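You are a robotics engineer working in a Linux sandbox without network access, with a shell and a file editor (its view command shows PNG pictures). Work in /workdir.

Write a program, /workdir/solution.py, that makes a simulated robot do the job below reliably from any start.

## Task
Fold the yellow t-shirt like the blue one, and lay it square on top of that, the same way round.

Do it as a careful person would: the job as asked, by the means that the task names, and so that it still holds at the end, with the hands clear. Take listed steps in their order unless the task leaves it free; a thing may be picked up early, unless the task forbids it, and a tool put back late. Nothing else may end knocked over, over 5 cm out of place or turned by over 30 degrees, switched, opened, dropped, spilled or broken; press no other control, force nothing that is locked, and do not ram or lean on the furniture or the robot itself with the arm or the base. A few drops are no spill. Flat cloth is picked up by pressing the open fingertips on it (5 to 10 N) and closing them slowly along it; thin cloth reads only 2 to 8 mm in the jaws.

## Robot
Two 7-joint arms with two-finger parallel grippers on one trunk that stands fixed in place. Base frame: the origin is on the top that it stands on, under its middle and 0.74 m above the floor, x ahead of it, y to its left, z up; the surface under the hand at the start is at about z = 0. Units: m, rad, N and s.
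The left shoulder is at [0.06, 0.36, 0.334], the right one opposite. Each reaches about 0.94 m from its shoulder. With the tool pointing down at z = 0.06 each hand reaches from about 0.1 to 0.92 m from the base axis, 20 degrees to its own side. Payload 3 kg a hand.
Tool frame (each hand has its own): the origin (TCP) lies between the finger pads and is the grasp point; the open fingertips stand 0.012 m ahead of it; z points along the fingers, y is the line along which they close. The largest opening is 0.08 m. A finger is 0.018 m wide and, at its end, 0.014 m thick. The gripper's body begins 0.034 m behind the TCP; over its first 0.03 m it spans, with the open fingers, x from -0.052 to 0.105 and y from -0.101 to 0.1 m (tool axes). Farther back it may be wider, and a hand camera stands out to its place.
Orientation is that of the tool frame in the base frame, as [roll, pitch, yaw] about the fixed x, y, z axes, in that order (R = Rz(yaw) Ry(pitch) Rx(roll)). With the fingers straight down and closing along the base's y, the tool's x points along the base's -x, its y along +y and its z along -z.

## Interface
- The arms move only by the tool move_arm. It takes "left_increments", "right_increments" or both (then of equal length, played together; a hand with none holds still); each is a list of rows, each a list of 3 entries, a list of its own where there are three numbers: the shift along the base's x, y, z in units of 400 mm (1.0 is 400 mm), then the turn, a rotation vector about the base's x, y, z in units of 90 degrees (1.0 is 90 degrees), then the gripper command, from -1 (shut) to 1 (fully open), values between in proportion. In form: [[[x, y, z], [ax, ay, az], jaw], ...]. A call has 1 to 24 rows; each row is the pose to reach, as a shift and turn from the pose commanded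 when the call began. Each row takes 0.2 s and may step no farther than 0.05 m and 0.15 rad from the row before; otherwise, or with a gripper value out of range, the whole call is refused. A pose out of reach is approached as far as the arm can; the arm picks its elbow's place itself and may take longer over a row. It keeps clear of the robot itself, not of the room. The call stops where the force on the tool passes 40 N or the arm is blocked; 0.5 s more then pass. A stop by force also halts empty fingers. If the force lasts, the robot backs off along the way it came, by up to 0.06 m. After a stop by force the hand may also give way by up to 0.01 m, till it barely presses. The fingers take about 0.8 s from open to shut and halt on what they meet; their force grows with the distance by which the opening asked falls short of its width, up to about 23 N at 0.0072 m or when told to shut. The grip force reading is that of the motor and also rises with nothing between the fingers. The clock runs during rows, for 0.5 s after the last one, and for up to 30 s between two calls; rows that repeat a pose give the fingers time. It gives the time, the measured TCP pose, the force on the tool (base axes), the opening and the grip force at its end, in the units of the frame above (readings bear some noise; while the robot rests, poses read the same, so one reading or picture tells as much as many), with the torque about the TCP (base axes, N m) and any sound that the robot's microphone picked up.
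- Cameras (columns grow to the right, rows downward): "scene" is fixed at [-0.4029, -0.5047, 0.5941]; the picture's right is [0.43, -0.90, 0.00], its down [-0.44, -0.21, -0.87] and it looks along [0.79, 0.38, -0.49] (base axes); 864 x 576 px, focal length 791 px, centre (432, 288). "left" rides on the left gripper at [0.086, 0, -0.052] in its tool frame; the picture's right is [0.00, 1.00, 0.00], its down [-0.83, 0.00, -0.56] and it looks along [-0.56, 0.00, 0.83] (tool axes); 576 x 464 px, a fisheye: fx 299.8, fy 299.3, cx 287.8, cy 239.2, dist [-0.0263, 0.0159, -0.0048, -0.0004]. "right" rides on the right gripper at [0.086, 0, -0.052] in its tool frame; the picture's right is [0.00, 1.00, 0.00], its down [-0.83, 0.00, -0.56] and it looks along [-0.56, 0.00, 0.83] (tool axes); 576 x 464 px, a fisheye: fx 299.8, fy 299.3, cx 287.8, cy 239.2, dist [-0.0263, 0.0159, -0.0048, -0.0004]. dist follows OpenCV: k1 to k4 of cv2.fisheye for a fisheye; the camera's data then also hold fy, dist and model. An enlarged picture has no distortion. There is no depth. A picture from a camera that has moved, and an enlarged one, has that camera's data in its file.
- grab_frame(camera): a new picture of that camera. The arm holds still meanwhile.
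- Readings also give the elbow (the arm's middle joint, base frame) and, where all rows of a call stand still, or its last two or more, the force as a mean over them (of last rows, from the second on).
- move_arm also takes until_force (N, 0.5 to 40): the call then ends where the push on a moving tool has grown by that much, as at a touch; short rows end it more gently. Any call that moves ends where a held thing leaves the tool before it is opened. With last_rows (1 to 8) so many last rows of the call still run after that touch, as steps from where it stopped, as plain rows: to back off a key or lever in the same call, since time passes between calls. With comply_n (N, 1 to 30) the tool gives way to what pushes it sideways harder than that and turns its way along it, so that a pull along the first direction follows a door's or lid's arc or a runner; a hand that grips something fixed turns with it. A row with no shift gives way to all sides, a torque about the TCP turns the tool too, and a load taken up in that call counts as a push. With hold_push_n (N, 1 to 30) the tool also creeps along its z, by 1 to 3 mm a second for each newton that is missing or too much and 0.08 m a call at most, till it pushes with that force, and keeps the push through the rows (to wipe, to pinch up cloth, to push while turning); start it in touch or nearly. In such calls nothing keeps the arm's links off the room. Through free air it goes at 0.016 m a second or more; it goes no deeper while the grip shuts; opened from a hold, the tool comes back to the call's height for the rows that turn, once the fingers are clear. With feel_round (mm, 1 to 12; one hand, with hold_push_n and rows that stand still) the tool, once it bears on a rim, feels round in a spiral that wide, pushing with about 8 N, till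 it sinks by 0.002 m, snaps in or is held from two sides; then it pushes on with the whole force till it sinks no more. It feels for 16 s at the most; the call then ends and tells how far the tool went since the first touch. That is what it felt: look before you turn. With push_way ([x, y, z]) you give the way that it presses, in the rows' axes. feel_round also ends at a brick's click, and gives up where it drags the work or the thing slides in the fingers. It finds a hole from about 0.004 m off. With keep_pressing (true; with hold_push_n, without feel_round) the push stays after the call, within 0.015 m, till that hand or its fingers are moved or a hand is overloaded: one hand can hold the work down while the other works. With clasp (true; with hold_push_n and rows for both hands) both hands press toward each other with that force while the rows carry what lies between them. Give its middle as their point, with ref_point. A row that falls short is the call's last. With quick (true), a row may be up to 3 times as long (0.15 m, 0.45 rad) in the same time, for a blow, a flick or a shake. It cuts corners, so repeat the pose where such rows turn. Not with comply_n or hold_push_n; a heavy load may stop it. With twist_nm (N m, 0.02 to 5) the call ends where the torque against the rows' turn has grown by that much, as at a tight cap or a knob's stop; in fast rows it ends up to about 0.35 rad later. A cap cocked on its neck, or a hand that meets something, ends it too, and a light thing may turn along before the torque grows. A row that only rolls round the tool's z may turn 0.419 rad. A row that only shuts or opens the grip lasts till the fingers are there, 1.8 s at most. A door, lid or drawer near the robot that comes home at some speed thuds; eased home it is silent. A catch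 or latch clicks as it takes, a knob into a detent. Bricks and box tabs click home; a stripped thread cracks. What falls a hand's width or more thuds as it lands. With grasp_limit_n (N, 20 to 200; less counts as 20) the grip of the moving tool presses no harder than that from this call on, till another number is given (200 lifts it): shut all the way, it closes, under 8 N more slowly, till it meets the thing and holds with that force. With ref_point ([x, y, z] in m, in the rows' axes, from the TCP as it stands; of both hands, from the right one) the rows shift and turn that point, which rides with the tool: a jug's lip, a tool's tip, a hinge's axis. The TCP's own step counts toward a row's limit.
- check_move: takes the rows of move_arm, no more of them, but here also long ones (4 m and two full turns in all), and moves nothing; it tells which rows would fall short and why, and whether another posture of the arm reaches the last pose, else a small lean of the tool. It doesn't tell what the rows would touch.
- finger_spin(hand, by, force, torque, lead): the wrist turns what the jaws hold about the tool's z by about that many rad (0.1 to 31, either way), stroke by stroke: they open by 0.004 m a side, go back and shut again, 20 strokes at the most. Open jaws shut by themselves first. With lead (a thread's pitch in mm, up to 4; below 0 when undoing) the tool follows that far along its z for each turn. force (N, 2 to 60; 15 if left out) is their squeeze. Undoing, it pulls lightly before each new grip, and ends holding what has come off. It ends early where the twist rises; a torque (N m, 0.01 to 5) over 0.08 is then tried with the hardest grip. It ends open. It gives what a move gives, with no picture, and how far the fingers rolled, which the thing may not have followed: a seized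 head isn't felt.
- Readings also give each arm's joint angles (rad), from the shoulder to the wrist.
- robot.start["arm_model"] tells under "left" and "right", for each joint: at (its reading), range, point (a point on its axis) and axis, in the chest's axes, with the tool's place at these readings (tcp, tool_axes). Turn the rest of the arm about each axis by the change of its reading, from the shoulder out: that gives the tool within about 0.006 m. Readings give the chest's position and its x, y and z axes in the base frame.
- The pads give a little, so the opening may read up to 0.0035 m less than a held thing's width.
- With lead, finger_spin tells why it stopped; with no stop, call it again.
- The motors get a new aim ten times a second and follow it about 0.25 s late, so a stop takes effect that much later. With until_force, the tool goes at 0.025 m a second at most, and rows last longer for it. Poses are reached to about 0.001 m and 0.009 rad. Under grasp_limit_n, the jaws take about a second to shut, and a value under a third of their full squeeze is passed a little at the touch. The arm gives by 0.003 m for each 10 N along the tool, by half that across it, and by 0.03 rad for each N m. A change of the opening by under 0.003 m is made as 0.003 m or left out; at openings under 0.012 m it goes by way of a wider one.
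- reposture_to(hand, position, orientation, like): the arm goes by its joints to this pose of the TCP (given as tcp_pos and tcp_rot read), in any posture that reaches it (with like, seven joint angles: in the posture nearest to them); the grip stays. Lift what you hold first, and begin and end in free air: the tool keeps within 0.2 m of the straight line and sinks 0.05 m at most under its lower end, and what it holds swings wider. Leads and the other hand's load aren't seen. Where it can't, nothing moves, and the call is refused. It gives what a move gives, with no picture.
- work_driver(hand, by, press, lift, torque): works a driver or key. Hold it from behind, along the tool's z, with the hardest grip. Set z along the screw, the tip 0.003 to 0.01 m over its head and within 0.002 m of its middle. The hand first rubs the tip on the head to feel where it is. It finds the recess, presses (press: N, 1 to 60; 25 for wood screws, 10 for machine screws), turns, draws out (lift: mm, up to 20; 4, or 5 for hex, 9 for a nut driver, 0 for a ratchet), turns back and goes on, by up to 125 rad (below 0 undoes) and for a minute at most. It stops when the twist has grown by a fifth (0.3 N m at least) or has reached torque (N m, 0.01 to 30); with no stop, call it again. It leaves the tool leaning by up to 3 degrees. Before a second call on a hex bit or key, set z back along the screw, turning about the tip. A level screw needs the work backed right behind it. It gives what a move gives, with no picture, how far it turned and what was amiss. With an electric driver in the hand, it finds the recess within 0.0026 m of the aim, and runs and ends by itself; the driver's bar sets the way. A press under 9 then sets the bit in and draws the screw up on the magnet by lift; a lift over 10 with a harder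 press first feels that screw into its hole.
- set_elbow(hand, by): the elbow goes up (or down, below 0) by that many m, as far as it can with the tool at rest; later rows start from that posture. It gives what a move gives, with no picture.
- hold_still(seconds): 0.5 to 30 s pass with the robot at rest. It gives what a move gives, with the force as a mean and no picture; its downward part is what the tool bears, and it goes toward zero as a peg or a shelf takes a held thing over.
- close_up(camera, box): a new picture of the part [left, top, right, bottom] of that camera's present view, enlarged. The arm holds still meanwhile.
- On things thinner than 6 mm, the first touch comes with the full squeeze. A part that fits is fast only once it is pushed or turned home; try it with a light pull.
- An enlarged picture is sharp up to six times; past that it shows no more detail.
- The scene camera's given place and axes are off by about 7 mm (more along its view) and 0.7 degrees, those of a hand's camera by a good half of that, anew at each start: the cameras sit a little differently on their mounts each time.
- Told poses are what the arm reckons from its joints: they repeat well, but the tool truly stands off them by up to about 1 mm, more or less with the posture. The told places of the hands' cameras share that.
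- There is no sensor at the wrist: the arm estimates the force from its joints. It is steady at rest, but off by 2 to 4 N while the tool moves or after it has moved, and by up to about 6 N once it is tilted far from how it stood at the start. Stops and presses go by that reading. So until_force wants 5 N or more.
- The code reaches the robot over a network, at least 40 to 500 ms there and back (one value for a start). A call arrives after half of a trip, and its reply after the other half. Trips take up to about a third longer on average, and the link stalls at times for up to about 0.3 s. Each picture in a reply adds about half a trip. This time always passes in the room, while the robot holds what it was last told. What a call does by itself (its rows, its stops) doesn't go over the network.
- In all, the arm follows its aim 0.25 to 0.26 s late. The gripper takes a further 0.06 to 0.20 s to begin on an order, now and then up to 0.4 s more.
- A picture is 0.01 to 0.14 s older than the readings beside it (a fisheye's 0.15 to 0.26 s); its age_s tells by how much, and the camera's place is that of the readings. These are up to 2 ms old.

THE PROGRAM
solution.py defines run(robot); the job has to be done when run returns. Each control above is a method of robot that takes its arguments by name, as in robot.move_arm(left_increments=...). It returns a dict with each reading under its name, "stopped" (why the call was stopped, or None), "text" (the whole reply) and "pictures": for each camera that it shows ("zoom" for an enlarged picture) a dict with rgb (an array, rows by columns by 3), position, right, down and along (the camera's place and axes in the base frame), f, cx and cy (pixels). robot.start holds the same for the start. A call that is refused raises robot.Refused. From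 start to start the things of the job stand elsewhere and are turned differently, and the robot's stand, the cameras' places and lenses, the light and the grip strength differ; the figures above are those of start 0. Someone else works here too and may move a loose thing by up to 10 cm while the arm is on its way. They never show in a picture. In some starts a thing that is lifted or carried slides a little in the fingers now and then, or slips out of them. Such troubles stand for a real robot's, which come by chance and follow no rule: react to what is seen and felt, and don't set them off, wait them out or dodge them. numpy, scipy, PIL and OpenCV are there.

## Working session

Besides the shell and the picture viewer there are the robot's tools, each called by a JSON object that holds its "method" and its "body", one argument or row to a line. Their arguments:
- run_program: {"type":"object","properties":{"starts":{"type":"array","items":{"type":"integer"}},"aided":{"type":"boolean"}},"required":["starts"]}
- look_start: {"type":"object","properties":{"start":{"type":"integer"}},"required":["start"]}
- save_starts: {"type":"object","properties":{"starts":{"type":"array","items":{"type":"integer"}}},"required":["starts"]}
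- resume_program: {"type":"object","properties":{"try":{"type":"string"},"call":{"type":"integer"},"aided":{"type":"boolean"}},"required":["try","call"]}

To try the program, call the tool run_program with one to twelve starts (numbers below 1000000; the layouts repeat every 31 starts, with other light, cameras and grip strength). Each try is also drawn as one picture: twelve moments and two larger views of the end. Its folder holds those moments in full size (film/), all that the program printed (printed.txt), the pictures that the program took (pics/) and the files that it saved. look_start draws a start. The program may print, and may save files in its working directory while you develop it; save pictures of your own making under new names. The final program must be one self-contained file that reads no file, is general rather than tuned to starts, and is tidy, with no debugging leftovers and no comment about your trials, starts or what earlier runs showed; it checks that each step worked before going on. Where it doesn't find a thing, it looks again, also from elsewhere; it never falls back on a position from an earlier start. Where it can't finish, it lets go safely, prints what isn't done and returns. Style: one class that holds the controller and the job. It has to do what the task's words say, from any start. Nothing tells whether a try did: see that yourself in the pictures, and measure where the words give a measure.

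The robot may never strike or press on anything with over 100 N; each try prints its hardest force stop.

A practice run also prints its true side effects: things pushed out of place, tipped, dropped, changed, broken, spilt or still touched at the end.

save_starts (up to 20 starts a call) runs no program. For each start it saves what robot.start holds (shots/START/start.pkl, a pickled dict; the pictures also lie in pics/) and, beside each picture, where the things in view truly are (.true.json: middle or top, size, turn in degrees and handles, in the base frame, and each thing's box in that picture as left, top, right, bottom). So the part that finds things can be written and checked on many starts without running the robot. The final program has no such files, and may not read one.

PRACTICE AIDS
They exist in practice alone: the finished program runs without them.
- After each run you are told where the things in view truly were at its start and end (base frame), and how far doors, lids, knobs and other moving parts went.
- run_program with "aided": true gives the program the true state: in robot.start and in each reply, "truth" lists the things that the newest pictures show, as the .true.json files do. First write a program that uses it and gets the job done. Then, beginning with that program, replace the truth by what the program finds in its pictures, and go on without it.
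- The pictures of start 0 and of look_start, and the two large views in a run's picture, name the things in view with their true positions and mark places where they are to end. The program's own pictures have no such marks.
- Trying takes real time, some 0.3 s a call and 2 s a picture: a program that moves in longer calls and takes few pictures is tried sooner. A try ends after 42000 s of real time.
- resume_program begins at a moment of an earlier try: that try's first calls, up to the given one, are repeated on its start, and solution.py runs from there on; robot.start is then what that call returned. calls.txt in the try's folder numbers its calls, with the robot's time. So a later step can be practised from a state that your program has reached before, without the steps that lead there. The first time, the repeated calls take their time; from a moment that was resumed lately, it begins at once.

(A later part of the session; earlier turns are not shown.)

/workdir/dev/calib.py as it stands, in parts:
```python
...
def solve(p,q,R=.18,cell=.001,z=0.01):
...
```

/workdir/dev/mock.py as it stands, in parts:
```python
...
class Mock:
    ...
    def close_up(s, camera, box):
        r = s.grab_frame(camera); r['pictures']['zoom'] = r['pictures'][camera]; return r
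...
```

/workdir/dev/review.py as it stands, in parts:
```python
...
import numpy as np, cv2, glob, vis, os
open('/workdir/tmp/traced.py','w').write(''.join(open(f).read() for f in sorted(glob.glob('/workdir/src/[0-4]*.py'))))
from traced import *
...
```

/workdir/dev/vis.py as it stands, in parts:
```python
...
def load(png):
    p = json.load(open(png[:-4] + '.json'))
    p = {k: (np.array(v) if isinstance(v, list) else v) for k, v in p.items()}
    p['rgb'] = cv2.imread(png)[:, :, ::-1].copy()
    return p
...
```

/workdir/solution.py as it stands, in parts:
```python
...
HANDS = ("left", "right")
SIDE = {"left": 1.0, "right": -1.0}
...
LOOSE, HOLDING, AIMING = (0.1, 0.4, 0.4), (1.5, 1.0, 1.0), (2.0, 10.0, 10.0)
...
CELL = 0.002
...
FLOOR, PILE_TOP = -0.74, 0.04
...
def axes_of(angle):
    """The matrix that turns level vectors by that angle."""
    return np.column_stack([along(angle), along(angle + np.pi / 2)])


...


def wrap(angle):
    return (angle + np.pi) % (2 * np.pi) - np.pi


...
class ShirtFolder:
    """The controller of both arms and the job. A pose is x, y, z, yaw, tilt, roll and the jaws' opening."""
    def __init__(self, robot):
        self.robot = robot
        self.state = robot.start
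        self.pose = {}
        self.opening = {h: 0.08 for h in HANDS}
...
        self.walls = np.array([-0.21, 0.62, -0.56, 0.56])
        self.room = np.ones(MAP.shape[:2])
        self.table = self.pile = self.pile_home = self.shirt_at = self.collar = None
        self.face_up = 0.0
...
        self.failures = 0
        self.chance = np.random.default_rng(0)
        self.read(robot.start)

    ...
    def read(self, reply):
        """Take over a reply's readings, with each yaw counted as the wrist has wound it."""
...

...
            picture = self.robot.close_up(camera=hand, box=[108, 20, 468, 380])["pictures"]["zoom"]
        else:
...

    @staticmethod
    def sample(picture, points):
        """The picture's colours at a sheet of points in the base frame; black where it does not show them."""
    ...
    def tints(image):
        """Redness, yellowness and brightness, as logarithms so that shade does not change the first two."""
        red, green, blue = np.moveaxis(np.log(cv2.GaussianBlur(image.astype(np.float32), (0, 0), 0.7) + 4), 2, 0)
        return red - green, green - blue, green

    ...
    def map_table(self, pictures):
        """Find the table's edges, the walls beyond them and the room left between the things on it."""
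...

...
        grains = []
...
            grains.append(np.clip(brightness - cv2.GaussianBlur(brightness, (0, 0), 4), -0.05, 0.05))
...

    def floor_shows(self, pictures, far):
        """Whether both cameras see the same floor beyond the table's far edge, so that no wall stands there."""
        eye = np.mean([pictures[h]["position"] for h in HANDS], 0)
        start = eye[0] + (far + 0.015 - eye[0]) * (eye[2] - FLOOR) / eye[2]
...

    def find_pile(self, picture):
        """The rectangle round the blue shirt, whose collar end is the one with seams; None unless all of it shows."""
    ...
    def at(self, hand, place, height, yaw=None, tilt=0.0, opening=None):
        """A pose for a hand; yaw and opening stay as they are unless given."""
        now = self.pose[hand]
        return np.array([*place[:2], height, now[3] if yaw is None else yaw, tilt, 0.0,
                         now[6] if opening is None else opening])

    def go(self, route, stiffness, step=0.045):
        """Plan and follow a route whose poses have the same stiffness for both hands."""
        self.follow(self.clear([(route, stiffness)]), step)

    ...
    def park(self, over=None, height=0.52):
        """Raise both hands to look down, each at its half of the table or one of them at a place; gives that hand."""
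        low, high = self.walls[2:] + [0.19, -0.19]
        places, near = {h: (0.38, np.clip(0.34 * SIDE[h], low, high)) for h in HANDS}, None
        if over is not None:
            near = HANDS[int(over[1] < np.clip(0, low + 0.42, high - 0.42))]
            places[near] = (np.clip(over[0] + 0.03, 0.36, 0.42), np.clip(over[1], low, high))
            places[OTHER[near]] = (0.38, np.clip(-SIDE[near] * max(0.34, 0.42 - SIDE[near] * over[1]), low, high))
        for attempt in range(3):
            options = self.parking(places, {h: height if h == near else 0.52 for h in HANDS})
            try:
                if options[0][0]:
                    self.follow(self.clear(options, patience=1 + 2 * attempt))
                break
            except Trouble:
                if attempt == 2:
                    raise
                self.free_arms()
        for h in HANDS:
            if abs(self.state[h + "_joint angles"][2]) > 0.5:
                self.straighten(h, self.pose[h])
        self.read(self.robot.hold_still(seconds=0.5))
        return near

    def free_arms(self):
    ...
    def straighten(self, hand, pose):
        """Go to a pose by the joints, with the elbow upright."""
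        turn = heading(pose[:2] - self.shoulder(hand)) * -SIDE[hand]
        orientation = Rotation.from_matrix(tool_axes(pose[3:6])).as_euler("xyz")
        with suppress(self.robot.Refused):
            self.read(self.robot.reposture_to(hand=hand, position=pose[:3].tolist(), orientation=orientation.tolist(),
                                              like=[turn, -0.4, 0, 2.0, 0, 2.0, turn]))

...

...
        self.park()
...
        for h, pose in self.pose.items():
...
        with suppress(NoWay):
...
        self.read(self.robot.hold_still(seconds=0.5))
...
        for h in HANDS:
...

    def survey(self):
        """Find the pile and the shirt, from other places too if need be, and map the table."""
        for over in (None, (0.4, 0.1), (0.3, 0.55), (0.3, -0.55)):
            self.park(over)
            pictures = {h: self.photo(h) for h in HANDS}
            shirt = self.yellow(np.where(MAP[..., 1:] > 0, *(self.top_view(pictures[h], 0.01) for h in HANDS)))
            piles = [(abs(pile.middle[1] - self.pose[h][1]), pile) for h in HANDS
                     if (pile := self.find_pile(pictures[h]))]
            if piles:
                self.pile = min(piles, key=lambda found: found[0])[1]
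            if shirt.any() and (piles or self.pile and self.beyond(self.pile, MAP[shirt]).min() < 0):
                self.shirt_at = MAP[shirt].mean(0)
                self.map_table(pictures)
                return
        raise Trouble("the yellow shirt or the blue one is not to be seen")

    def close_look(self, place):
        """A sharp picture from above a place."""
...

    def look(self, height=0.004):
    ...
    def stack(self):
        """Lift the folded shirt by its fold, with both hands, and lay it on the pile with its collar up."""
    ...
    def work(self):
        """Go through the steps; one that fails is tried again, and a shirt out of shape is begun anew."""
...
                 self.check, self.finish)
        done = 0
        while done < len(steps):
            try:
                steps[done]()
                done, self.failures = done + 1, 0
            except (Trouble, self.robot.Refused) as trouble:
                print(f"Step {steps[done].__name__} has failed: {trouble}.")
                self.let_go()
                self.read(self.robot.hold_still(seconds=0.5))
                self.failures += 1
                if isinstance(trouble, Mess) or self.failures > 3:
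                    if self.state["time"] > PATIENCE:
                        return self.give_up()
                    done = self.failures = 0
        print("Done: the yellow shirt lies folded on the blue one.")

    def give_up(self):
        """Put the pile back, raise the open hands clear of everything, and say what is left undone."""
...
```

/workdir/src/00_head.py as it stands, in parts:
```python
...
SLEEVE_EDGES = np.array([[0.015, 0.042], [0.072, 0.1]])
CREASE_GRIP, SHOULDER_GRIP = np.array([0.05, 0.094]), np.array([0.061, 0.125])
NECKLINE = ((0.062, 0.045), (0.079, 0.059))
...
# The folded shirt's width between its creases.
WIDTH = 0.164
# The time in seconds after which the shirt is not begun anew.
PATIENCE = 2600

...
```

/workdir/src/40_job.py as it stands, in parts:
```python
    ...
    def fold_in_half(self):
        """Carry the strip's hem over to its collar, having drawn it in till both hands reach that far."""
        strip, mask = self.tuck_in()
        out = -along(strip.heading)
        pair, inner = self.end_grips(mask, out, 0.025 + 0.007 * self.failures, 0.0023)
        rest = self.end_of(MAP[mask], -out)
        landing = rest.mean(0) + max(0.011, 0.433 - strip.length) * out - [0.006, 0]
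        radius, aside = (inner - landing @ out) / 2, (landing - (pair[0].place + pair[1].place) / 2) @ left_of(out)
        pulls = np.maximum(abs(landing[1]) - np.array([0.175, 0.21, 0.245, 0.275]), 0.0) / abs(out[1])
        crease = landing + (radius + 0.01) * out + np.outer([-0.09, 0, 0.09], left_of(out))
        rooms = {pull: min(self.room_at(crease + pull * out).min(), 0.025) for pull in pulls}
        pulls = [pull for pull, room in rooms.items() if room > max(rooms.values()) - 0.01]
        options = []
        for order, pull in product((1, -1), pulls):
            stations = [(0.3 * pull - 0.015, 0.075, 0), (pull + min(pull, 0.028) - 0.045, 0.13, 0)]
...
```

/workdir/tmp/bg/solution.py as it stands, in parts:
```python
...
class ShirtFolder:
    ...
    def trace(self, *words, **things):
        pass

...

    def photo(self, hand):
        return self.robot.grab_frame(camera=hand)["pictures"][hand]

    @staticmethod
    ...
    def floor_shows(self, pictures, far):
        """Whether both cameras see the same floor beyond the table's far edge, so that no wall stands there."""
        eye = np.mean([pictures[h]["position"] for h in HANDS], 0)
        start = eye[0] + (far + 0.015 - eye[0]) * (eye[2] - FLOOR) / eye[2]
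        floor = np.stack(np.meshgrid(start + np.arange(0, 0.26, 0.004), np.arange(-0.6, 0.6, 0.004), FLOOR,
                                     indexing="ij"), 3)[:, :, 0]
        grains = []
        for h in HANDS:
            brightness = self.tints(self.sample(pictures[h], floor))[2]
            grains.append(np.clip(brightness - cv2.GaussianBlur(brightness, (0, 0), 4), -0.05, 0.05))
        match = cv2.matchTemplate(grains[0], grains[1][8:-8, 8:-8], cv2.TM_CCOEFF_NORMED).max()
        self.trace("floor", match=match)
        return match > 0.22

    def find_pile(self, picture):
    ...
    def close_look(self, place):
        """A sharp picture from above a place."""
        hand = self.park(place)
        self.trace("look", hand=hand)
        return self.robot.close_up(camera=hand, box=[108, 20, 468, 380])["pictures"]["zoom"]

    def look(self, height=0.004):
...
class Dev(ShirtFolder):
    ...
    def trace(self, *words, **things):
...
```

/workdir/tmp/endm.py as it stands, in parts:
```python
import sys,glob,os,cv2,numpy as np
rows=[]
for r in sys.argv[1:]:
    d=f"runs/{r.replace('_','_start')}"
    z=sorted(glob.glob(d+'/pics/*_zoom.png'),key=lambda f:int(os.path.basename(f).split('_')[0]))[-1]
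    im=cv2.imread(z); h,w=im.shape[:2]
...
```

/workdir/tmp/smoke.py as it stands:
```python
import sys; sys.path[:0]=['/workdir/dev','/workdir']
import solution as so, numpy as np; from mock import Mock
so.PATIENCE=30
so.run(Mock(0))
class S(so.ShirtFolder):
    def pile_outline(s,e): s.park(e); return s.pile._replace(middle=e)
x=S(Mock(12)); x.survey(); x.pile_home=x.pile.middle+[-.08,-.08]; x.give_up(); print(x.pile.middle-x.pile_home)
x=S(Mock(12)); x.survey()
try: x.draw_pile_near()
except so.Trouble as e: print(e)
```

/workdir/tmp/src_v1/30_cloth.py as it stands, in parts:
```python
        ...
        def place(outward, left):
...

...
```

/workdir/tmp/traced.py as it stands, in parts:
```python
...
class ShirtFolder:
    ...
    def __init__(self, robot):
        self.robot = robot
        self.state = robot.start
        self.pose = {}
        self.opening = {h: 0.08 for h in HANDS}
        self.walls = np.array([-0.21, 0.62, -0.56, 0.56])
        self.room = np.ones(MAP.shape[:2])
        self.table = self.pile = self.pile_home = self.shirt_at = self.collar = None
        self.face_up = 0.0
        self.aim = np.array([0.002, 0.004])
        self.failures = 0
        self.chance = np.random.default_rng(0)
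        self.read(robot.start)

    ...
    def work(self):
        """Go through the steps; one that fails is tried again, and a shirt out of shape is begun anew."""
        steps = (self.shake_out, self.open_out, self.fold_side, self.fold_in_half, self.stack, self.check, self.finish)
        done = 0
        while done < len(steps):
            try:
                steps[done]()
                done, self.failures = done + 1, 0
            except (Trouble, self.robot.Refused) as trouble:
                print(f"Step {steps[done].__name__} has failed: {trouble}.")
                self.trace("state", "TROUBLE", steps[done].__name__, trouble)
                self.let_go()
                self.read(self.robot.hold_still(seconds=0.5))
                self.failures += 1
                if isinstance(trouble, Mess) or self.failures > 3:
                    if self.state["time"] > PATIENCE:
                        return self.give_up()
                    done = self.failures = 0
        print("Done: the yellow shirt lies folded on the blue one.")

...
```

```bash
cd /workdir; diff -rq src tmp/src_059; python - <<'E'
import glob
F={f:open(f).read() for f in glob.glob('src/[0-4]*.py')}
def sub(a,b):
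    hit=[f for f in F if a in F[f]]; assert len(hit)==1 and F[hit[0]].count(a)==1,(a,hit); F[hit[0]]=F[hit[0]].replace(a,b)
sub('''def wrap(angle):''','''def sheet(x, y, height):
    """The level grid of points at those x and y."""
    return np.concatenate(np.meshgrid(x, y, height, indexing="ij"), 2)


def wrap(angle):''')
sub('''        self.aim = np.array([0.002, 0.004])
''','''        self.aim = np.zeros(2)
''')
sub('''        self.walls = np.array([-0.21,''','''        self.mount = {h: np.zeros(2) for h in HANDS}
        self.walls = np.array([-0.21,''')
sub('''    def photo(self, hand):
        return self.robot.grab_frame(camera=hand)["pictures"][hand]
''','''    def photo(self, hand, enlarged=False):
        """A picture from a hand's camera, with its place put right by what is known of the mount."""
        if enlarged:
            picture = self.robot.close_up(camera=hand, box=[108, 20, 468, 380])["pictures"]["zoom"]
        else:
            picture = self.robot.grab_frame(camera=hand)["pictures"][hand]
        return dict(picture, position=picture["position"] + self.mount[hand] @ [picture["right"], picture["down"]])
''')
sub('''        hand = self.park(place)
        self.trace("look", hand=hand)
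        return self.robot.close_up(camera=hand, box=[108, 20, 468, 380])["pictures"]["zoom"]
''','''        return self.photo(self.park(place), enlarged=True)
''')
sub('''    def floor_shows(self, pictures, far):''','''    def compare(self, pictures, points, leeway):
        """How alike two pictures show the grain on a sheet of points, and by how many cells the first lies shifted."""
        grains = []
        for picture in pictures:
            brightness = self.tints(self.sample(picture, points))[2]
            grains.append(np.clip(brightness - cv2.GaussianBlur(brightness, (0, 0), 4), -0.05, 0.05))
        match = cv2.matchTemplate(grains[0], grains[1][leeway:-leeway, leeway:-leeway], cv2.TM_CCOEFF_NORMED)
        return match.max(), np.subtract(np.unravel_index(match.argmax(), match.shape), leeway)

    def floor_shows(self, pictures, far):''')
f=[f for f in F if 'def floor_shows' in F[f]][0]; s=F[f]
i=s.index('        floor = np.stack(np.meshgrid(start'); j=s.index('        return match > 0.22\n')+len('        return match > 0.22\n')
F[f]=s[:i]+'''        floor = sheet(start + np.arange(0, 0.26, 0.004), np.arange(-0.6, 0.6, 0.004), FLOOR)
        return self.compare(pictures.values(), floor, 8)[0] > 0.22
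'''+s[j:]
sub('''                self.straighten(h, self.pose[h])
        return near
''','''                self.straighten(h, self.pose[h])
        self.read(self.robot.hold_still(seconds=0.5))
        return near
''')
sub('''    def survey(self):''','''    def calibrate(self):
        """Turn each hand's camera on the spot; by how far the table seems to move, it sits off its told place."""
        self.park()
        before, route = {h: self.photo(h) for h in HANDS}, {}
        for h, pose in self.pose.items():
            eye, turn = before[h]["position"][:2], -1.3 * SIDE[h]
            route[h] = [self.at(h, eye + axes_of(turn) @ (pose[:2] - eye), pose[2], pose[3] + turn, pose[4])]
        with suppress(NoWay):
            self.go(route, [AIMING])
        self.read(self.robot.hold_still(seconds=0.5))
        span = np.arange(-0.18, 0.18, CELL)
        for h in HANDS:
            pictures, (x, y, _) = (self.photo(h), before[h]), before[h]["position"]
            likeness, shift = self.compare(pictures, sheet(x + span, y + span, 0.01), 12)
            turned, upright = (np.column_stack([p["right"], p["down"]])[:2] for p in pictures)
            if likeness > 0.4 and abs(np.linalg.det(upright - turned)) > 0.3:
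                self.mount[h] += np.linalg.solve(upright - turned, shift * CELL)

    def survey(self):''')
sub('''        steps = (self.shake_out, self.open_out, self.fold_side, self.fold_in_half, self.stack, self.check, self.finish)
''','''        steps = (self.calibrate, self.shake_out, self.open_out, self.fold_side, self.fold_in_half, self.stack,
                 self.check, self.finish)
''')
for f,s in F.items(): open(f,'w').write(s)
E
python dev/final.py; cat > tmp/caltest.py <<'E'
import sys,glob,pickle; sys.path[:0]=['/workdir/dev','/workdir','/workdir/tmp']
import solution as so, final_059 as old, numpy as np, vis
np.set_printoptions(precision=1,suppress=True)
E=pickle.load(open('tmp/camerr.pkl','rb'))
class R:
    def __init__(s,d): s.P={h:[vis.load(f) for f in sorted(glob.glob(d+f'/pics/*_{h}.png'))[2::2]]*3 for h in so.HANDS}
    def grab_frame(s,camera):
        p=s.P[camera].pop(0); return {'pictures':{camera:{k:(v.tolist() if k in('position','right','down','along') else v) for k,v in p.items()}}}
    def hold_still(s,seconds): pass
class X(so.ShirtFolder):
    def __init__(s,r): s.robot=r; s.mount={h:np.zeros(2) for h in so.HANDS}; s.pose={h:np.zeros(7) for h in so.HANDS}
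    park=go=read=lambda *a:None
for d in sorted(glob.glob('runs/061_*')):
    n=int(d.split('start')[1]); x=X(R(d)); x.calibrate(); m={h:x.mount[h].copy() for h in so.HANDS}; x.calibrate()
    raw={h:x.robot.P[h][0] for h in so.HANDS}; P={h:x.photo(h) for h in so.HANDS}
    piles=[(abs(p.middle[1]-P[h]['position'][1]),p) for h in so.HANDS if (p:=x.find_pile(P[h]))]; x.pile=min(piles,key=lambda f:f[0])[1]; x.map_table(P)
    o=old.ShirtFolder.__new__(old.ShirtFolder); o.pile=x.pile; o.map_table(raw)
    print(n,*[f"{h} {(P[h]['position']-raw[h]['position'])*1000} ref {E[n,h]*1000} again {(x.mount[h]-m[h])*1000}" for h in so.HANDS],(x.walls*100).round(),(o.walls*100).round())
E
python tmp/caltest.py; python - <<'E'
import pickle,numpy as np
D=pickle.load(open('/workdir/tmp/sides.pkl','rb'))
for k in('058','059'):
    v=np.array([o['o']['check']['offset'][1]*o['neck']*1000 for o in D if o['r'].startswith(k)]); print(k,'collar toward near',v.round(),v.mean())
E
sed -n 1,12p dev/fails.py
```

```text
const RETR_EXTERNAL
const TCP
const INTER_LINEAR
const TM_CCOEFF_NORMED
const CHAIN_APPROX_NONE
1406 lines
192 left [-3.3  1.6 -0.8] ref [-2.8  1. ] again [0. 0.] right [ 3.7 -2.   0.9] ref [ 4.6 -2.5] again [0. 0.] [-20.  66. -64.  80.] [-20.  66. -64.  80.]
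193 left [-3.7 -0.7 -0.9] ref [-3.2 -1.3] again [0. 0.] right [4.7 8.9 1.2] ref [4.2 8.2] again [0. 0.] [-21. 100. -75.  69.] [-21. 100. -75.  69.]
195 left [-1.   1.4 -0.3] ref [-1.7  0.9] again [0. 0.] right [ 3.6 -0.7  0.9] ref [ 3.1 -1.3] again [0. 0.] [-21. 100. -75.  69.] [-21. 100. -75.  69.]
197 left [-2.1  8.6 -0.5] ref [-0.7  8.1] again [0. 0.] right [1.1 7.8 0.3] ref [0.4 8.3] again [0. 0.] [-20.  66. -95.  50.] [-20.  66. -95.  49.]
200 left [1.3 1.  0.3] ref [1.8 0.3] again [0. 0.] right [1.  1.8 0.3] ref [1.4 0.4] again [0. 0.] [-20.  66. -64.  79.] [-20.  66. -64.  79.]
201 left [-2.5  0.5 -0.6] ref [-2.5  0.5] again [0. 0.] right [6.3 5.6 1.6] ref [5.7 6.1] again [0. 0.] [-21. 100. -75.  69.] [-22. 100. -75.  69.]
204 left [1.3 5.3 0.3] ref [0.8 6.2] again [0. 0.] right [0.7 3.6 0.2] ref [1.2 4.3] again [0. 0.] [-21. 100. -85.  59.] [-21. 100. -85.  58.]
205 left [-3.   4.  -0.8] ref [-3.7  3.5] again [0. 0.] right [0. 0. 0.] ref [0. 0.] again [0. 0.] [-20.  61. -59.  85.] [-20.  61. -59.  84.]
206 left [-6.5  6.4 -1.6] ref [-6.5  6.4] again [0. 0.] right [-3.6  9.  -0.9] ref [-3.1  9.6] again [0. 0.] [-20.  65. -84.  59.] [-20.  66. -85.  59.]
207 left [7.5 6.  1.9] ref [6.5 5.5] again [0. 0.] right [-0.9  6.9 -0.3] ref [-1.4  6.3] again [0. 0.] [-21. 100. -86.  59.] [-21. 100. -86.  58.]
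224 left [-7.  10.5 -1.7] ref [-6.3 11. ] again [0. 0.] right [-5.9  0.4 -1.5] ref [-5.3 -0.1] again [0. 0.] [-21. 100. -74.  69.] [-21. 100. -74.  68.]
228 left [-0.7 -2.7 -0.2] ref [-1.6 -3.2] again [0. 0.] right [4.6 0.6 1.2] ref [4.6 0.6] again [0. 0.] [-20.  66. -94.  50.] [-20.  65. -94.  50.]
058 collar toward near [-17. -11.   6.   1. -15.  19.  18.   9.  -8.   1.  -4.   7.  -7. -13.
  -5.  15.   3.  16.   0.   4.  -8.   2.  -2.  -7.] 0.16666666666666682
059 collar toward near [ 11.  10. -18. -20.  11.  -5.  -9. -10. -12.  -0.  -5.  -6.  -0. -11.] -4.571428571428571
"""fails.py PATTERN N RUNS : the N zoom pictures before each failure that matches"""
import sys; sys.path[:0]=['/workdir/dev']
from review import *
def events(r):
    d=f"/workdir/runs/{r.replace('_','_start')}"
    calls=[l.split() for l in open(d+'/calls.txt')]
    zs=[int(c[0]) for c in calls if c[3]=='close_up']
    files=dict(zip(zs,sorted(glob.glob(d+'/pics/*_zoom.png'),key=lambda f:int(os.path.basename(f).split('_')[0]))))
    hs=[(float(c[1])-float(calls[i-1][1]),int(c[0])) for i,c in enumerate(calls) if c[3]=='hold_still' and not (1.5<float(c[1])-float(calls[i-1][1])<3.2 and calls[i-1][3]=='move_arm' and [k[3] for k in calls[i+1:i+4]]==['move_arm']*3 and next((k[3] for k in calls[i+1:] if k[3] in('close_up','grab_frame')),'')=='close_up')]
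    lines=[l.strip() for l in open(d+'/printed.txt') if l.startswith('Step')]
    assert len(hs)==len(lines),(r,len(hs),len(lines))
    return calls,files,[(h[1],l) for h,l in zip(hs,lines)]
```

```bash
cd /workdir; sed -i 's/^WIDTH = 0.164/WIDTH = 0.162/; s/np.array(\[0.05, 0.094\])/np.array([0.05, 0.092])/; s/^PATIENCE = 2600/PATIENCE = 1700/' src/00_head.py; sed -i 's/\* out - \[0.006, 0\]/* out - [0.005, 0]/' src/40_job.py; python dev/final.py | tail -1; timeout 500 python tmp/smoke.py; diff tmp/final_059.py solution.py; awk 'length>120' solution.py; python -m pyflakes solution.py 2>&1 | head -3; cp solution.py tmp/final_062.py; rm -rf tmp/src_062; cp -r src tmp/src_062
```

```text
1406 lines
Step open_out has failed: the shirt does not lie spread between its corners.
Not done: the yellow shirt does not lie neatly folded on the blue one.
Not done: the yellow shirt does not lie neatly folded on the blue one.
Nor is all put back: no clear way for the arms.
[0.08 0.08]
the pile does not slide into reach
50c50
< CREASE_GRIP, SHOULDER_GRIP = np.array([0.05, 0.094]), np.array([0.061, 0.125])
---
> CREASE_GRIP, SHOULDER_GRIP = np.array([0.05, 0.092]), np.array([0.061, 0.125])
56c56
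< WIDTH = 0.164
---
> WIDTH = 0.162
58c58
< PATIENCE = 2600
---
> PATIENCE = 1700
91a92,96
> def sheet(x, y, height):
>     """The level grid of points at those x and y."""
>     return np.concatenate(np.meshgrid(x, y, height, indexing="ij"), 2)
> 
> 
122a128
>         self.mount = {h: np.zeros(2) for h in HANDS}
127c133
<         self.aim = np.array([0.002, 0.004])
---
>         self.aim = np.zeros(2)
348,349c354,360
<     def photo(self, hand):
<         return self.robot.grab_frame(camera=hand)["pictures"][hand]
---
>     def photo(self, hand, enlarged=False):
>         """A picture from a hand's camera, with its place put right by what is known of the mount."""
>         if enlarged:
>             picture = self.robot.close_up(camera=hand, box=[108, 20, 468, 380])["pictures"]["zoom"]
>         else:
>             picture = self.robot.grab_frame(camera=hand)["pictures"][hand]
>         return dict(picture, position=picture["position"] + self.mount[hand] @ [picture["right"], picture["down"]])
425a437,445
>     def compare(self, pictures, points, leeway):
>         """How alike two pictures show the grain on a sheet of points, and by how many cells the first lies shifted."""
>         grains = []
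>         for picture in pictures:
>             brightness = self.tints(self.sample(picture, points))[2]
>             grains.append(np.clip(brightness - cv2.GaussianBlur(brightness, (0, 0), 4), -0.05, 0.05))
>         match = cv2.matchTemplate(grains[0], grains[1][leeway:-leeway, leeway:-leeway], cv2.TM_CCOEFF_NORMED)
>         return match.max(), np.subtract(np.unravel_index(match.argmax(), match.shape), leeway)
> 
430,437c450,451
<         floor = np.stack(np.meshgrid(start + np.arange(0, 0.26, 0.004), np.arange(-0.6, 0.6, 0.004), FLOOR,
<                                      indexing="ij"), 3)[:, :, 0]
<         grains = []
<         for h in HANDS:
<             brightness = self.tints(self.sample(pictures[h], floor))[2]
<             grains.append(np.clip(brightness - cv2.GaussianBlur(brightness, (0, 0), 4), -0.05, 0.05))
<         match = cv2.matchTemplate(grains[0], grains[1][8:-8, 8:-8], cv2.TM_CCOEFF_NORMED).max()
<         return match > 0.22
---
>         floor = sheet(start + np.arange(0, 0.26, 0.004), np.arange(-0.6, 0.6, 0.004), FLOOR)
>         return self.compare(pictures.values(), floor, 8)[0] > 0.22
664a679
>         self.read(self.robot.hold_still(seconds=0.5))
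862a878,895
>     def calibrate(self):
>         """Turn each hand's camera on the spot; by how far the table seems to move, it sits off its told place."""
>         self.park()
>         before, route = {h: self.photo(h) for h in HANDS}, {}
>         for h, pose in self.pose.items():
>             eye, turn = before[h]["position"][:2], -1.3 * SIDE[h]
>             route[h] = [self.at(h, eye + axes_of(turn) @ (pose[:2] - eye), pose[2], pose[3] + turn, pose[4])]
>         with suppress(NoWay):
>             self.go(route, [AIMING])
>         self.read(self.robot.hold_still(seconds=0.5))
>         span = np.arange(-0.18, 0.18, CELL)
>         for h in HANDS:
>             pictures, (x, y, _) = (self.photo(h), before[h]), before[h]["position"]
>             likeness, shift = self.compare(pictures, sheet(x + span, y + span, 0.01), 12)
>             turned, upright = (np.column_stack([p["right"], p["down"]])[:2] for p in pictures)
>             if likeness > 0.4 and abs(np.linalg.det(upright - turned)) > 0.3:
>                 self.mount[h] += np.linalg.solve(upright - turned, shift * CELL)
> 
881,882c914
<         hand = self.park(place)
<         return self.robot.close_up(camera=hand, box=[108, 20, 468, 380])["pictures"]["zoom"]
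---
>         return self.photo(self.park(place), enlarged=True)
1144c1176
<         landing = rest.mean(0) + max(0.011, 0.433 - strip.length) * out - [0.006, 0]
---
>         landing = rest.mean(0) + max(0.011, 0.433 - strip.length) * out - [0.005, 0]
1343c1375,1376
<         steps = (self.shake_out, self.open_out, self.fold_side, self.fold_in_half, self.stack, self.check, self.finish)
---
>         steps = (self.calibrate, self.shake_out, self.open_out, self.fold_side, self.fold_in_half, self.stack,
>                  self.check, self.finish)
python3.13: No module named pyflakes
```

```bash
cd /workdir; sed "s/import solution as so/sys.path.append('tmp'); import final_059 as so/; /^so.run/d" tmp/smoke.py | head -7 > tmp/smoke59.py; timeout 300 python tmp/smoke59.py; python - <<'E'
import sys; sys.path[:0]=['/workdir/dev','/workdir']
import solution as so, numpy as np; from mock import Mock
np.set_printoptions(precision=2,suppress=True)
class S(so.ShirtFolder):
    def pile_outline(s,e): s.park(e); return s.pile._replace(middle=e)
for n in (12,26,28):
    x=S(Mock(n)); x.calibrate(); turned=[round(x.pose[h][3],2) for h in so.HANDS]; x.survey(); home=x.pile.middle.copy(); x.pile_home=home
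    x.pile=x.pile._replace(middle=np.array([.385,np.clip(home[1],-.43,-.25)])); x.give_up(); print(n,turned,home,x.pile.middle-home)
E
```

```text
Not done: the yellow shirt does not lie neatly folded on the blue one.
Nor is all put back: no clear way for the arms.
[0.08 0.08]
Not done: the yellow shirt does not lie neatly folded on the blue one.
12 [np.float64(-1.02), np.float64(1.3)] [ 0.32 -0.51] [0. 0.]
Not done: the yellow shirt does not lie neatly folded on the blue one.
26 [np.float64(-1.3), np.float64(1.32)] [ 0.32 -0.33] [0. 0.]
Not done: the yellow shirt does not lie neatly folded on the blue one.
28 [np.float64(-0.94), np.float64(1.3)] [ 0.29 -0.54] [0. 0.]
```

{"method": "run_program", "body": {
  "starts": [209,210,211,212,213,214]
}}

```text
start 209: the program ran to its end; ended at 416 s after 138 calls; force stops 0; side effects: none; picture: runs/062_start209/film.png
truly, at the start (base frame, m): yellow t-shirt middle [0.287, -0.172, 0.022], its own corners (two of the hem, then the upper outer ends) [[0.342, -0.163, 0.003], [0.282, -0.176, 0.002], [0.272, -0.103, 0.001], [0.298, -0.294, 0.002]], the middle of its top edge [0.233, -0.193, 0.002], 22% lying open
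truly, at the end (base frame, m): yellow t-shirt middle [0.255, 0.164, 0.058], its own corners (two of the hem, then the upper outer ends) [[0.135, 0.161, 0.043], [0.202, 0.229, 0.048], [0.235, 0.218, 0.061], [0.231, 0.23, 0.071]], the middle of its top edge [0.148, 0.211, 0.044], 25% lying open
Done: the yellow shirt lies folded on the blue one.

start 210: the program ran to its end; ended at 566 s after 175 calls; force stops 0; side effects: none; picture: runs/062_start210/film.png
truly, at the start (base frame, m): yellow t-shirt middle [0.208, -0.097, 0.022], its own corners (two of the hem, then the upper outer ends) [[0.245, -0.056, 0.003], [0.207, -0.104, 0.002], [0.153, -0.054, 0.001], [0.295, -0.185, 0.002]], the middle of its top edge [0.181, -0.148, 0.002], 21% lying open; folded blue t-shirt middle [0.296, 0.181, 0.031], turned 121.0 degrees; folded white t-shirt middle [0.291, 0.176, 0.01], turned 119.0 degrees
truly, at the end (base frame, m): yellow t-shirt middle [0.299, 0.198, 0.056], its own corners (two of the hem, then the upper outer ends) [[0.257, 0.095, 0.043], [0.184, 0.209, 0.049], [0.244, 0.209, 0.05], [0.233, 0.222, 0.07]], the middle of its top edge [0.197, 0.157, 0.044], 27% lying open
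Step fold_side has failed: a pinch caught too little.
Done: the yellow shirt lies folded on the blue one.

start 211: the program ran to its end; ended at 1118 s after 372 calls; force stops 0; side effects: none; picture: runs/062_start211/film.png
truly, at the start (base frame, m): yellow t-shirt middle [0.257, -0.19, 0.022], its own corners (two of the hem, then the upper outer ends) [[0.31, -0.172, 0.003], [0.253, -0.195, 0.002], [0.232, -0.124, 0.001], [0.288, -0.309, 0.002]], the middle of its top edge [0.208, -0.219, 0.002], 22% lying open; folded blue t-shirt middle [0.213, 0.16, 0.031], turned 60.0 degrees; folded white t-shirt middle [0.204, 0.158, 0.01], turned 57.0 degrees
truly, at the end (base frame, m): yellow t-shirt middle [0.231, 0.161, 0.055], its own corners (two of the hem, then the upper outer ends) [[0.095, 0.179, 0.052], [0.156, 0.256, 0.049], [0.218, 0.219, 0.056], [0.231, 0.226, 0.064]], the middle of its top edge [0.144, 0.208, 0.056], 27% lying open
Step fold_in_half has failed: a pinch caught too little.
Step fold_in_half has failed: a pinch caught too little.
Step check has failed: the shirt is not of the blue one's size.
Step fold_in_half has failed: a pinch caught too little.
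Step fold_in_half has failed: a pinch caught too little.
Step fold_in_half has failed: a pinch caught too little.
Done: the yellow shirt lies folded on the blue one.

start 212: the program ran to its end; ended at 1488 s after 548 calls; force stops 0; side effects: none; picture: runs/062_start212/film.png
truly, at the start (base frame, m): yellow t-shirt middle [0.204, 0.033, 0.022], its own corners (two of the hem, then the upper outer ends) [[0.149, 0.028, 0.003], [0.21, 0.037, 0.002], [0.214, -0.037, 0.001], [0.202, 0.156, 0.002]], the middle of its top edge [0.259, 0.05, 0.002], 22% lying open; wooden peg middle [0.563, 0.54, 0.012], turned -92.0 degrees; wooden peg middle [0.54, 0.54, 0.012], turned 88.0 degrees; peg tin middle [0.54, 0.54, 0.018], turned -90.0 degrees; wooden peg middle [0.516, 0.54, 0.012], turned -87.0 degrees; folded blue t-shirt middle [0.314, -0.33, 0.031], turned -73.0 degrees; folded white t-shirt middle [0.324, -0.319, 0.01], turned -76.0 degrees
truly, at the end (base frame, m): yellow t-shirt middle [0.334, -0.327, 0.057], its own corners (two of the hem, then the upper outer ends) [[0.424, -0.262, 0.047], [0.435, -0.345, 0.054], [0.352, -0.274, 0.059], [0.404, -0.36, 0.068]], the middle of its top edge [0.436, -0.292, 0.048], 25% lying open
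Step open_out has failed: something stands under a hand.
Step open_out has failed: something stands under a hand.
Step fold_side has failed: a pinch caught too little.
Step fold_side has failed: a pinch caught too little.
Step fold_side has failed: a pinch caught too little.
Step fold_side has failed: the shirt does not come to lie flat.
Step fold_in_half has failed: a pinch caught too little.
Step stack has failed: a pinch caught too little.
Done: the yellow shirt lies folded on the blue one.

start 213: the program ran to its end; ended at 2171 s after 838 calls; force stops 0; side effects: none; picture: runs/062_start213/film.png
truly, at the start (base frame, m): yellow t-shirt middle [0.232, -0.112, 0.022], its own corners (two of the hem, then the upper outer ends) [[0.279, -0.082, 0.003], [0.229, -0.118, 0.002], [0.191, -0.055, 0.001], [0.291, -0.22, 0.002]], the middle of its top edge [0.191, -0.153, 0.002], 22% lying open; folded blue t-shirt middle [0.272, 0.171, 0.031], turned 87.0 degrees; folded white t-shirt middle [0.262, 0.171, 0.01], turned 84.0 degrees
truly, at the end (base frame, m): yellow t-shirt middle [0.281, 0.178, 0.056], its own corners (two of the hem, then the upper outer ends) [[0.19, 0.155, 0.045], [0.184, 0.245, 0.052], [0.223, 0.246, 0.06], [0.243, 0.226, 0.063]], the middle of its top edge [0.177, 0.18, 0.047], 26% lying open
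Step fold_in_half has failed: a pinch caught too little.
Step check has failed: the shirt does not lie square on the pile.
Step stack has failed: a pinch caught too little.
Step check has failed: the collar does not show in the middle.
Step fold_side has failed: the shirt does not come to lie flat.
Step fold_in_half has failed: a pinch caught too little.
Done: the yellow shirt lies folded on the blue one.

start 214: the program ran to its end; ended at 847 s after 322 calls; force stops 0; side effects: none; picture: runs/062_start214/film.png
truly, at the start (base frame, m): yellow t-shirt middle [0.198, -0.153, 0.022], its own corners (two of the hem, then the upper outer ends) [[0.143, -0.161, 0.003], [0.203, -0.149, 0.002], [0.212, -0.222, 0.001], [0.188, -0.031, 0.002]], the middle of its top edge [0.252, -0.133, 0.002], 22% lying open; folded blue t-shirt middle [0.287, -0.544, 0.031], turned -105.0 degrees; folded white t-shirt middle [0.296, -0.544, 0.01], turned -107.0 degrees
truly, at the end (base frame, m): yellow t-shirt middle [0.271, -0.542, 0.056], its own corners (two of the hem, then the upper outer ends) [[0.362, -0.523, 0.043], [0.353, -0.642, 0.057], [0.33, -0.523, 0.053], [0.307, -0.608, 0.066]], the middle of its top edge [0.38, -0.557, 0.043], 27% lying open
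Step open_out has failed: something stands under a hand.
Step open_out has failed: something stands under a hand.
Step open_out has failed: something stands under a hand.
Step open_out has failed: something stands under a hand.
Done: the yellow shirt lies folded on the blue one.
```

```bash
cd /workdir; sed 's/^PATIENCE = 1700/PATIENCE = 4100/' tmp/final_062.py > solution.py; python tmp/endm.py 062_209 062_210 062_211 062_212 062_213 062_214; python dev/review.py 062_209 062_210 062_211 062_212 062_213 062_214
```

```text
062_209  138 t=403.3 head=2.72 pile=[0.215 0.177] strip=[0.419 0.164] pre=[0.202 0.167]/[0.214 0.176] | box=[0.218 0.169] over=0.010 fill=1.012 size=[0.237 0.175] front=0.80 off=[0.002 0.007] bare=0.001 miss=0.017 rough=0.084 turn=0.10 shift=[-0.007 -0.006] OK
062_210  175 t=537.3 head=-2.58 pile=[0.217 0.178] strip=[0.421 0.16 ] pre=[0.208 0.172]/[0.215 0.177] | box=[0.212 0.187] over=0.011 fill=0.998 size=[0.223 0.2  ] front=0.83 off=[-0.001  0.01 ] bare=0.000 miss=0.022 rough=0.103 turn=-0.00 shift=[-0.001  0.011] OK
062_211  161 t=463.7 head=2.63 pile=[0.213 0.176] strip=[0.423 0.163] pre=[0.216 0.163]/[0.225 0.168] | box=[0.209 0.162] over=0.012 fill=1.018 size=[0.222 0.173] front=0.76 off=[ 0.01  -0.002] bare=0.000 miss=0.004 rough=0.093 turn=0.05 shift=[-0.     0.001] OK
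062_211  372 t=1096.7 head=2.63 pile=[0.213 0.176] strip=[0.417 0.163] pre=[0.213 0.17 ]/[0.222 0.175] | box=[0.208 0.179] over=0.014 fill=1.020 size=[0.224 0.187] front=0.75 off=[ 0.015 -0.007] bare=0.000 miss=0.008 rough=0.101 turn=0.01 shift=[-0.002  0.002] OK
062_212  536 t=1439.0 head=0.32 pile=[0.217 0.178] strip=[0.423 0.172] pre=[0.205 0.175]/[0.212 0.181] | box=[0.21  0.175] over=0.012 fill=1.016 size=[0.221 0.192] front=0.81 off=[-0.002 -0.008] bare=0.000 miss=0.015 rough=0.143 turn=-0.01 shift=[-0.004 -0.008] OK
062_213  157 t=396.1 head=3.10 pile=[0.214 0.178] strip=[0.428 0.163] pre=[0.212 0.164]/[0.222 0.17 ] | box=[0.213 0.186] over=0.011 fill=0.994 size=[0.222 0.204] front=0.79 off=[ 0.004 -0.005] bare=0.000 miss=0.031 rough=0.142 turn=0.03 shift=[-0.002  0.017] the shirt does not lie square on the pile
062_213  572 t=1466.2 head=3.11 pile=[0.215 0.176] strip=[0.421 0.163] pre=[0.207 0.173]/[0.217 0.177] | box=[0.21  0.191] over=0.013 fill=1.000 size=[0.226 0.207] front=0.79 off=[0.004 0.02 ] bare=0.000 miss=0.022 rough=0.166 turn=-0.06 shift=[0.003 0.006] the collar does not show in the middle
062_213  838 t=2153.6 head=-3.13 pile=[0.214 0.176] strip=[0.419 0.171] pre=[0.206 0.175]/[0.22 0.18] | box=[0.206 0.184] over=0.011 fill=1.012 size=[0.218 0.199] front=0.78 off=[-0.004 -0.004] bare=0.000 miss=0.014 rough=0.138 turn=0.02 shift=[-0.001  0.003] OK
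062_214  303 t=779.8 head=-0.24 pile=[0.215 0.176] strip=[0.426 0.165] pre=[0.204 0.178]/[0.214 0.183] | box=[0.216 0.188] over=0.012 fill=1.003 size=[0.226 0.204] front=0.86 off=[ 0.004 -0.003] bare=0.000 miss=0.019 rough=0.098 turn=0.02 shift=[0.    0.005] OK
```

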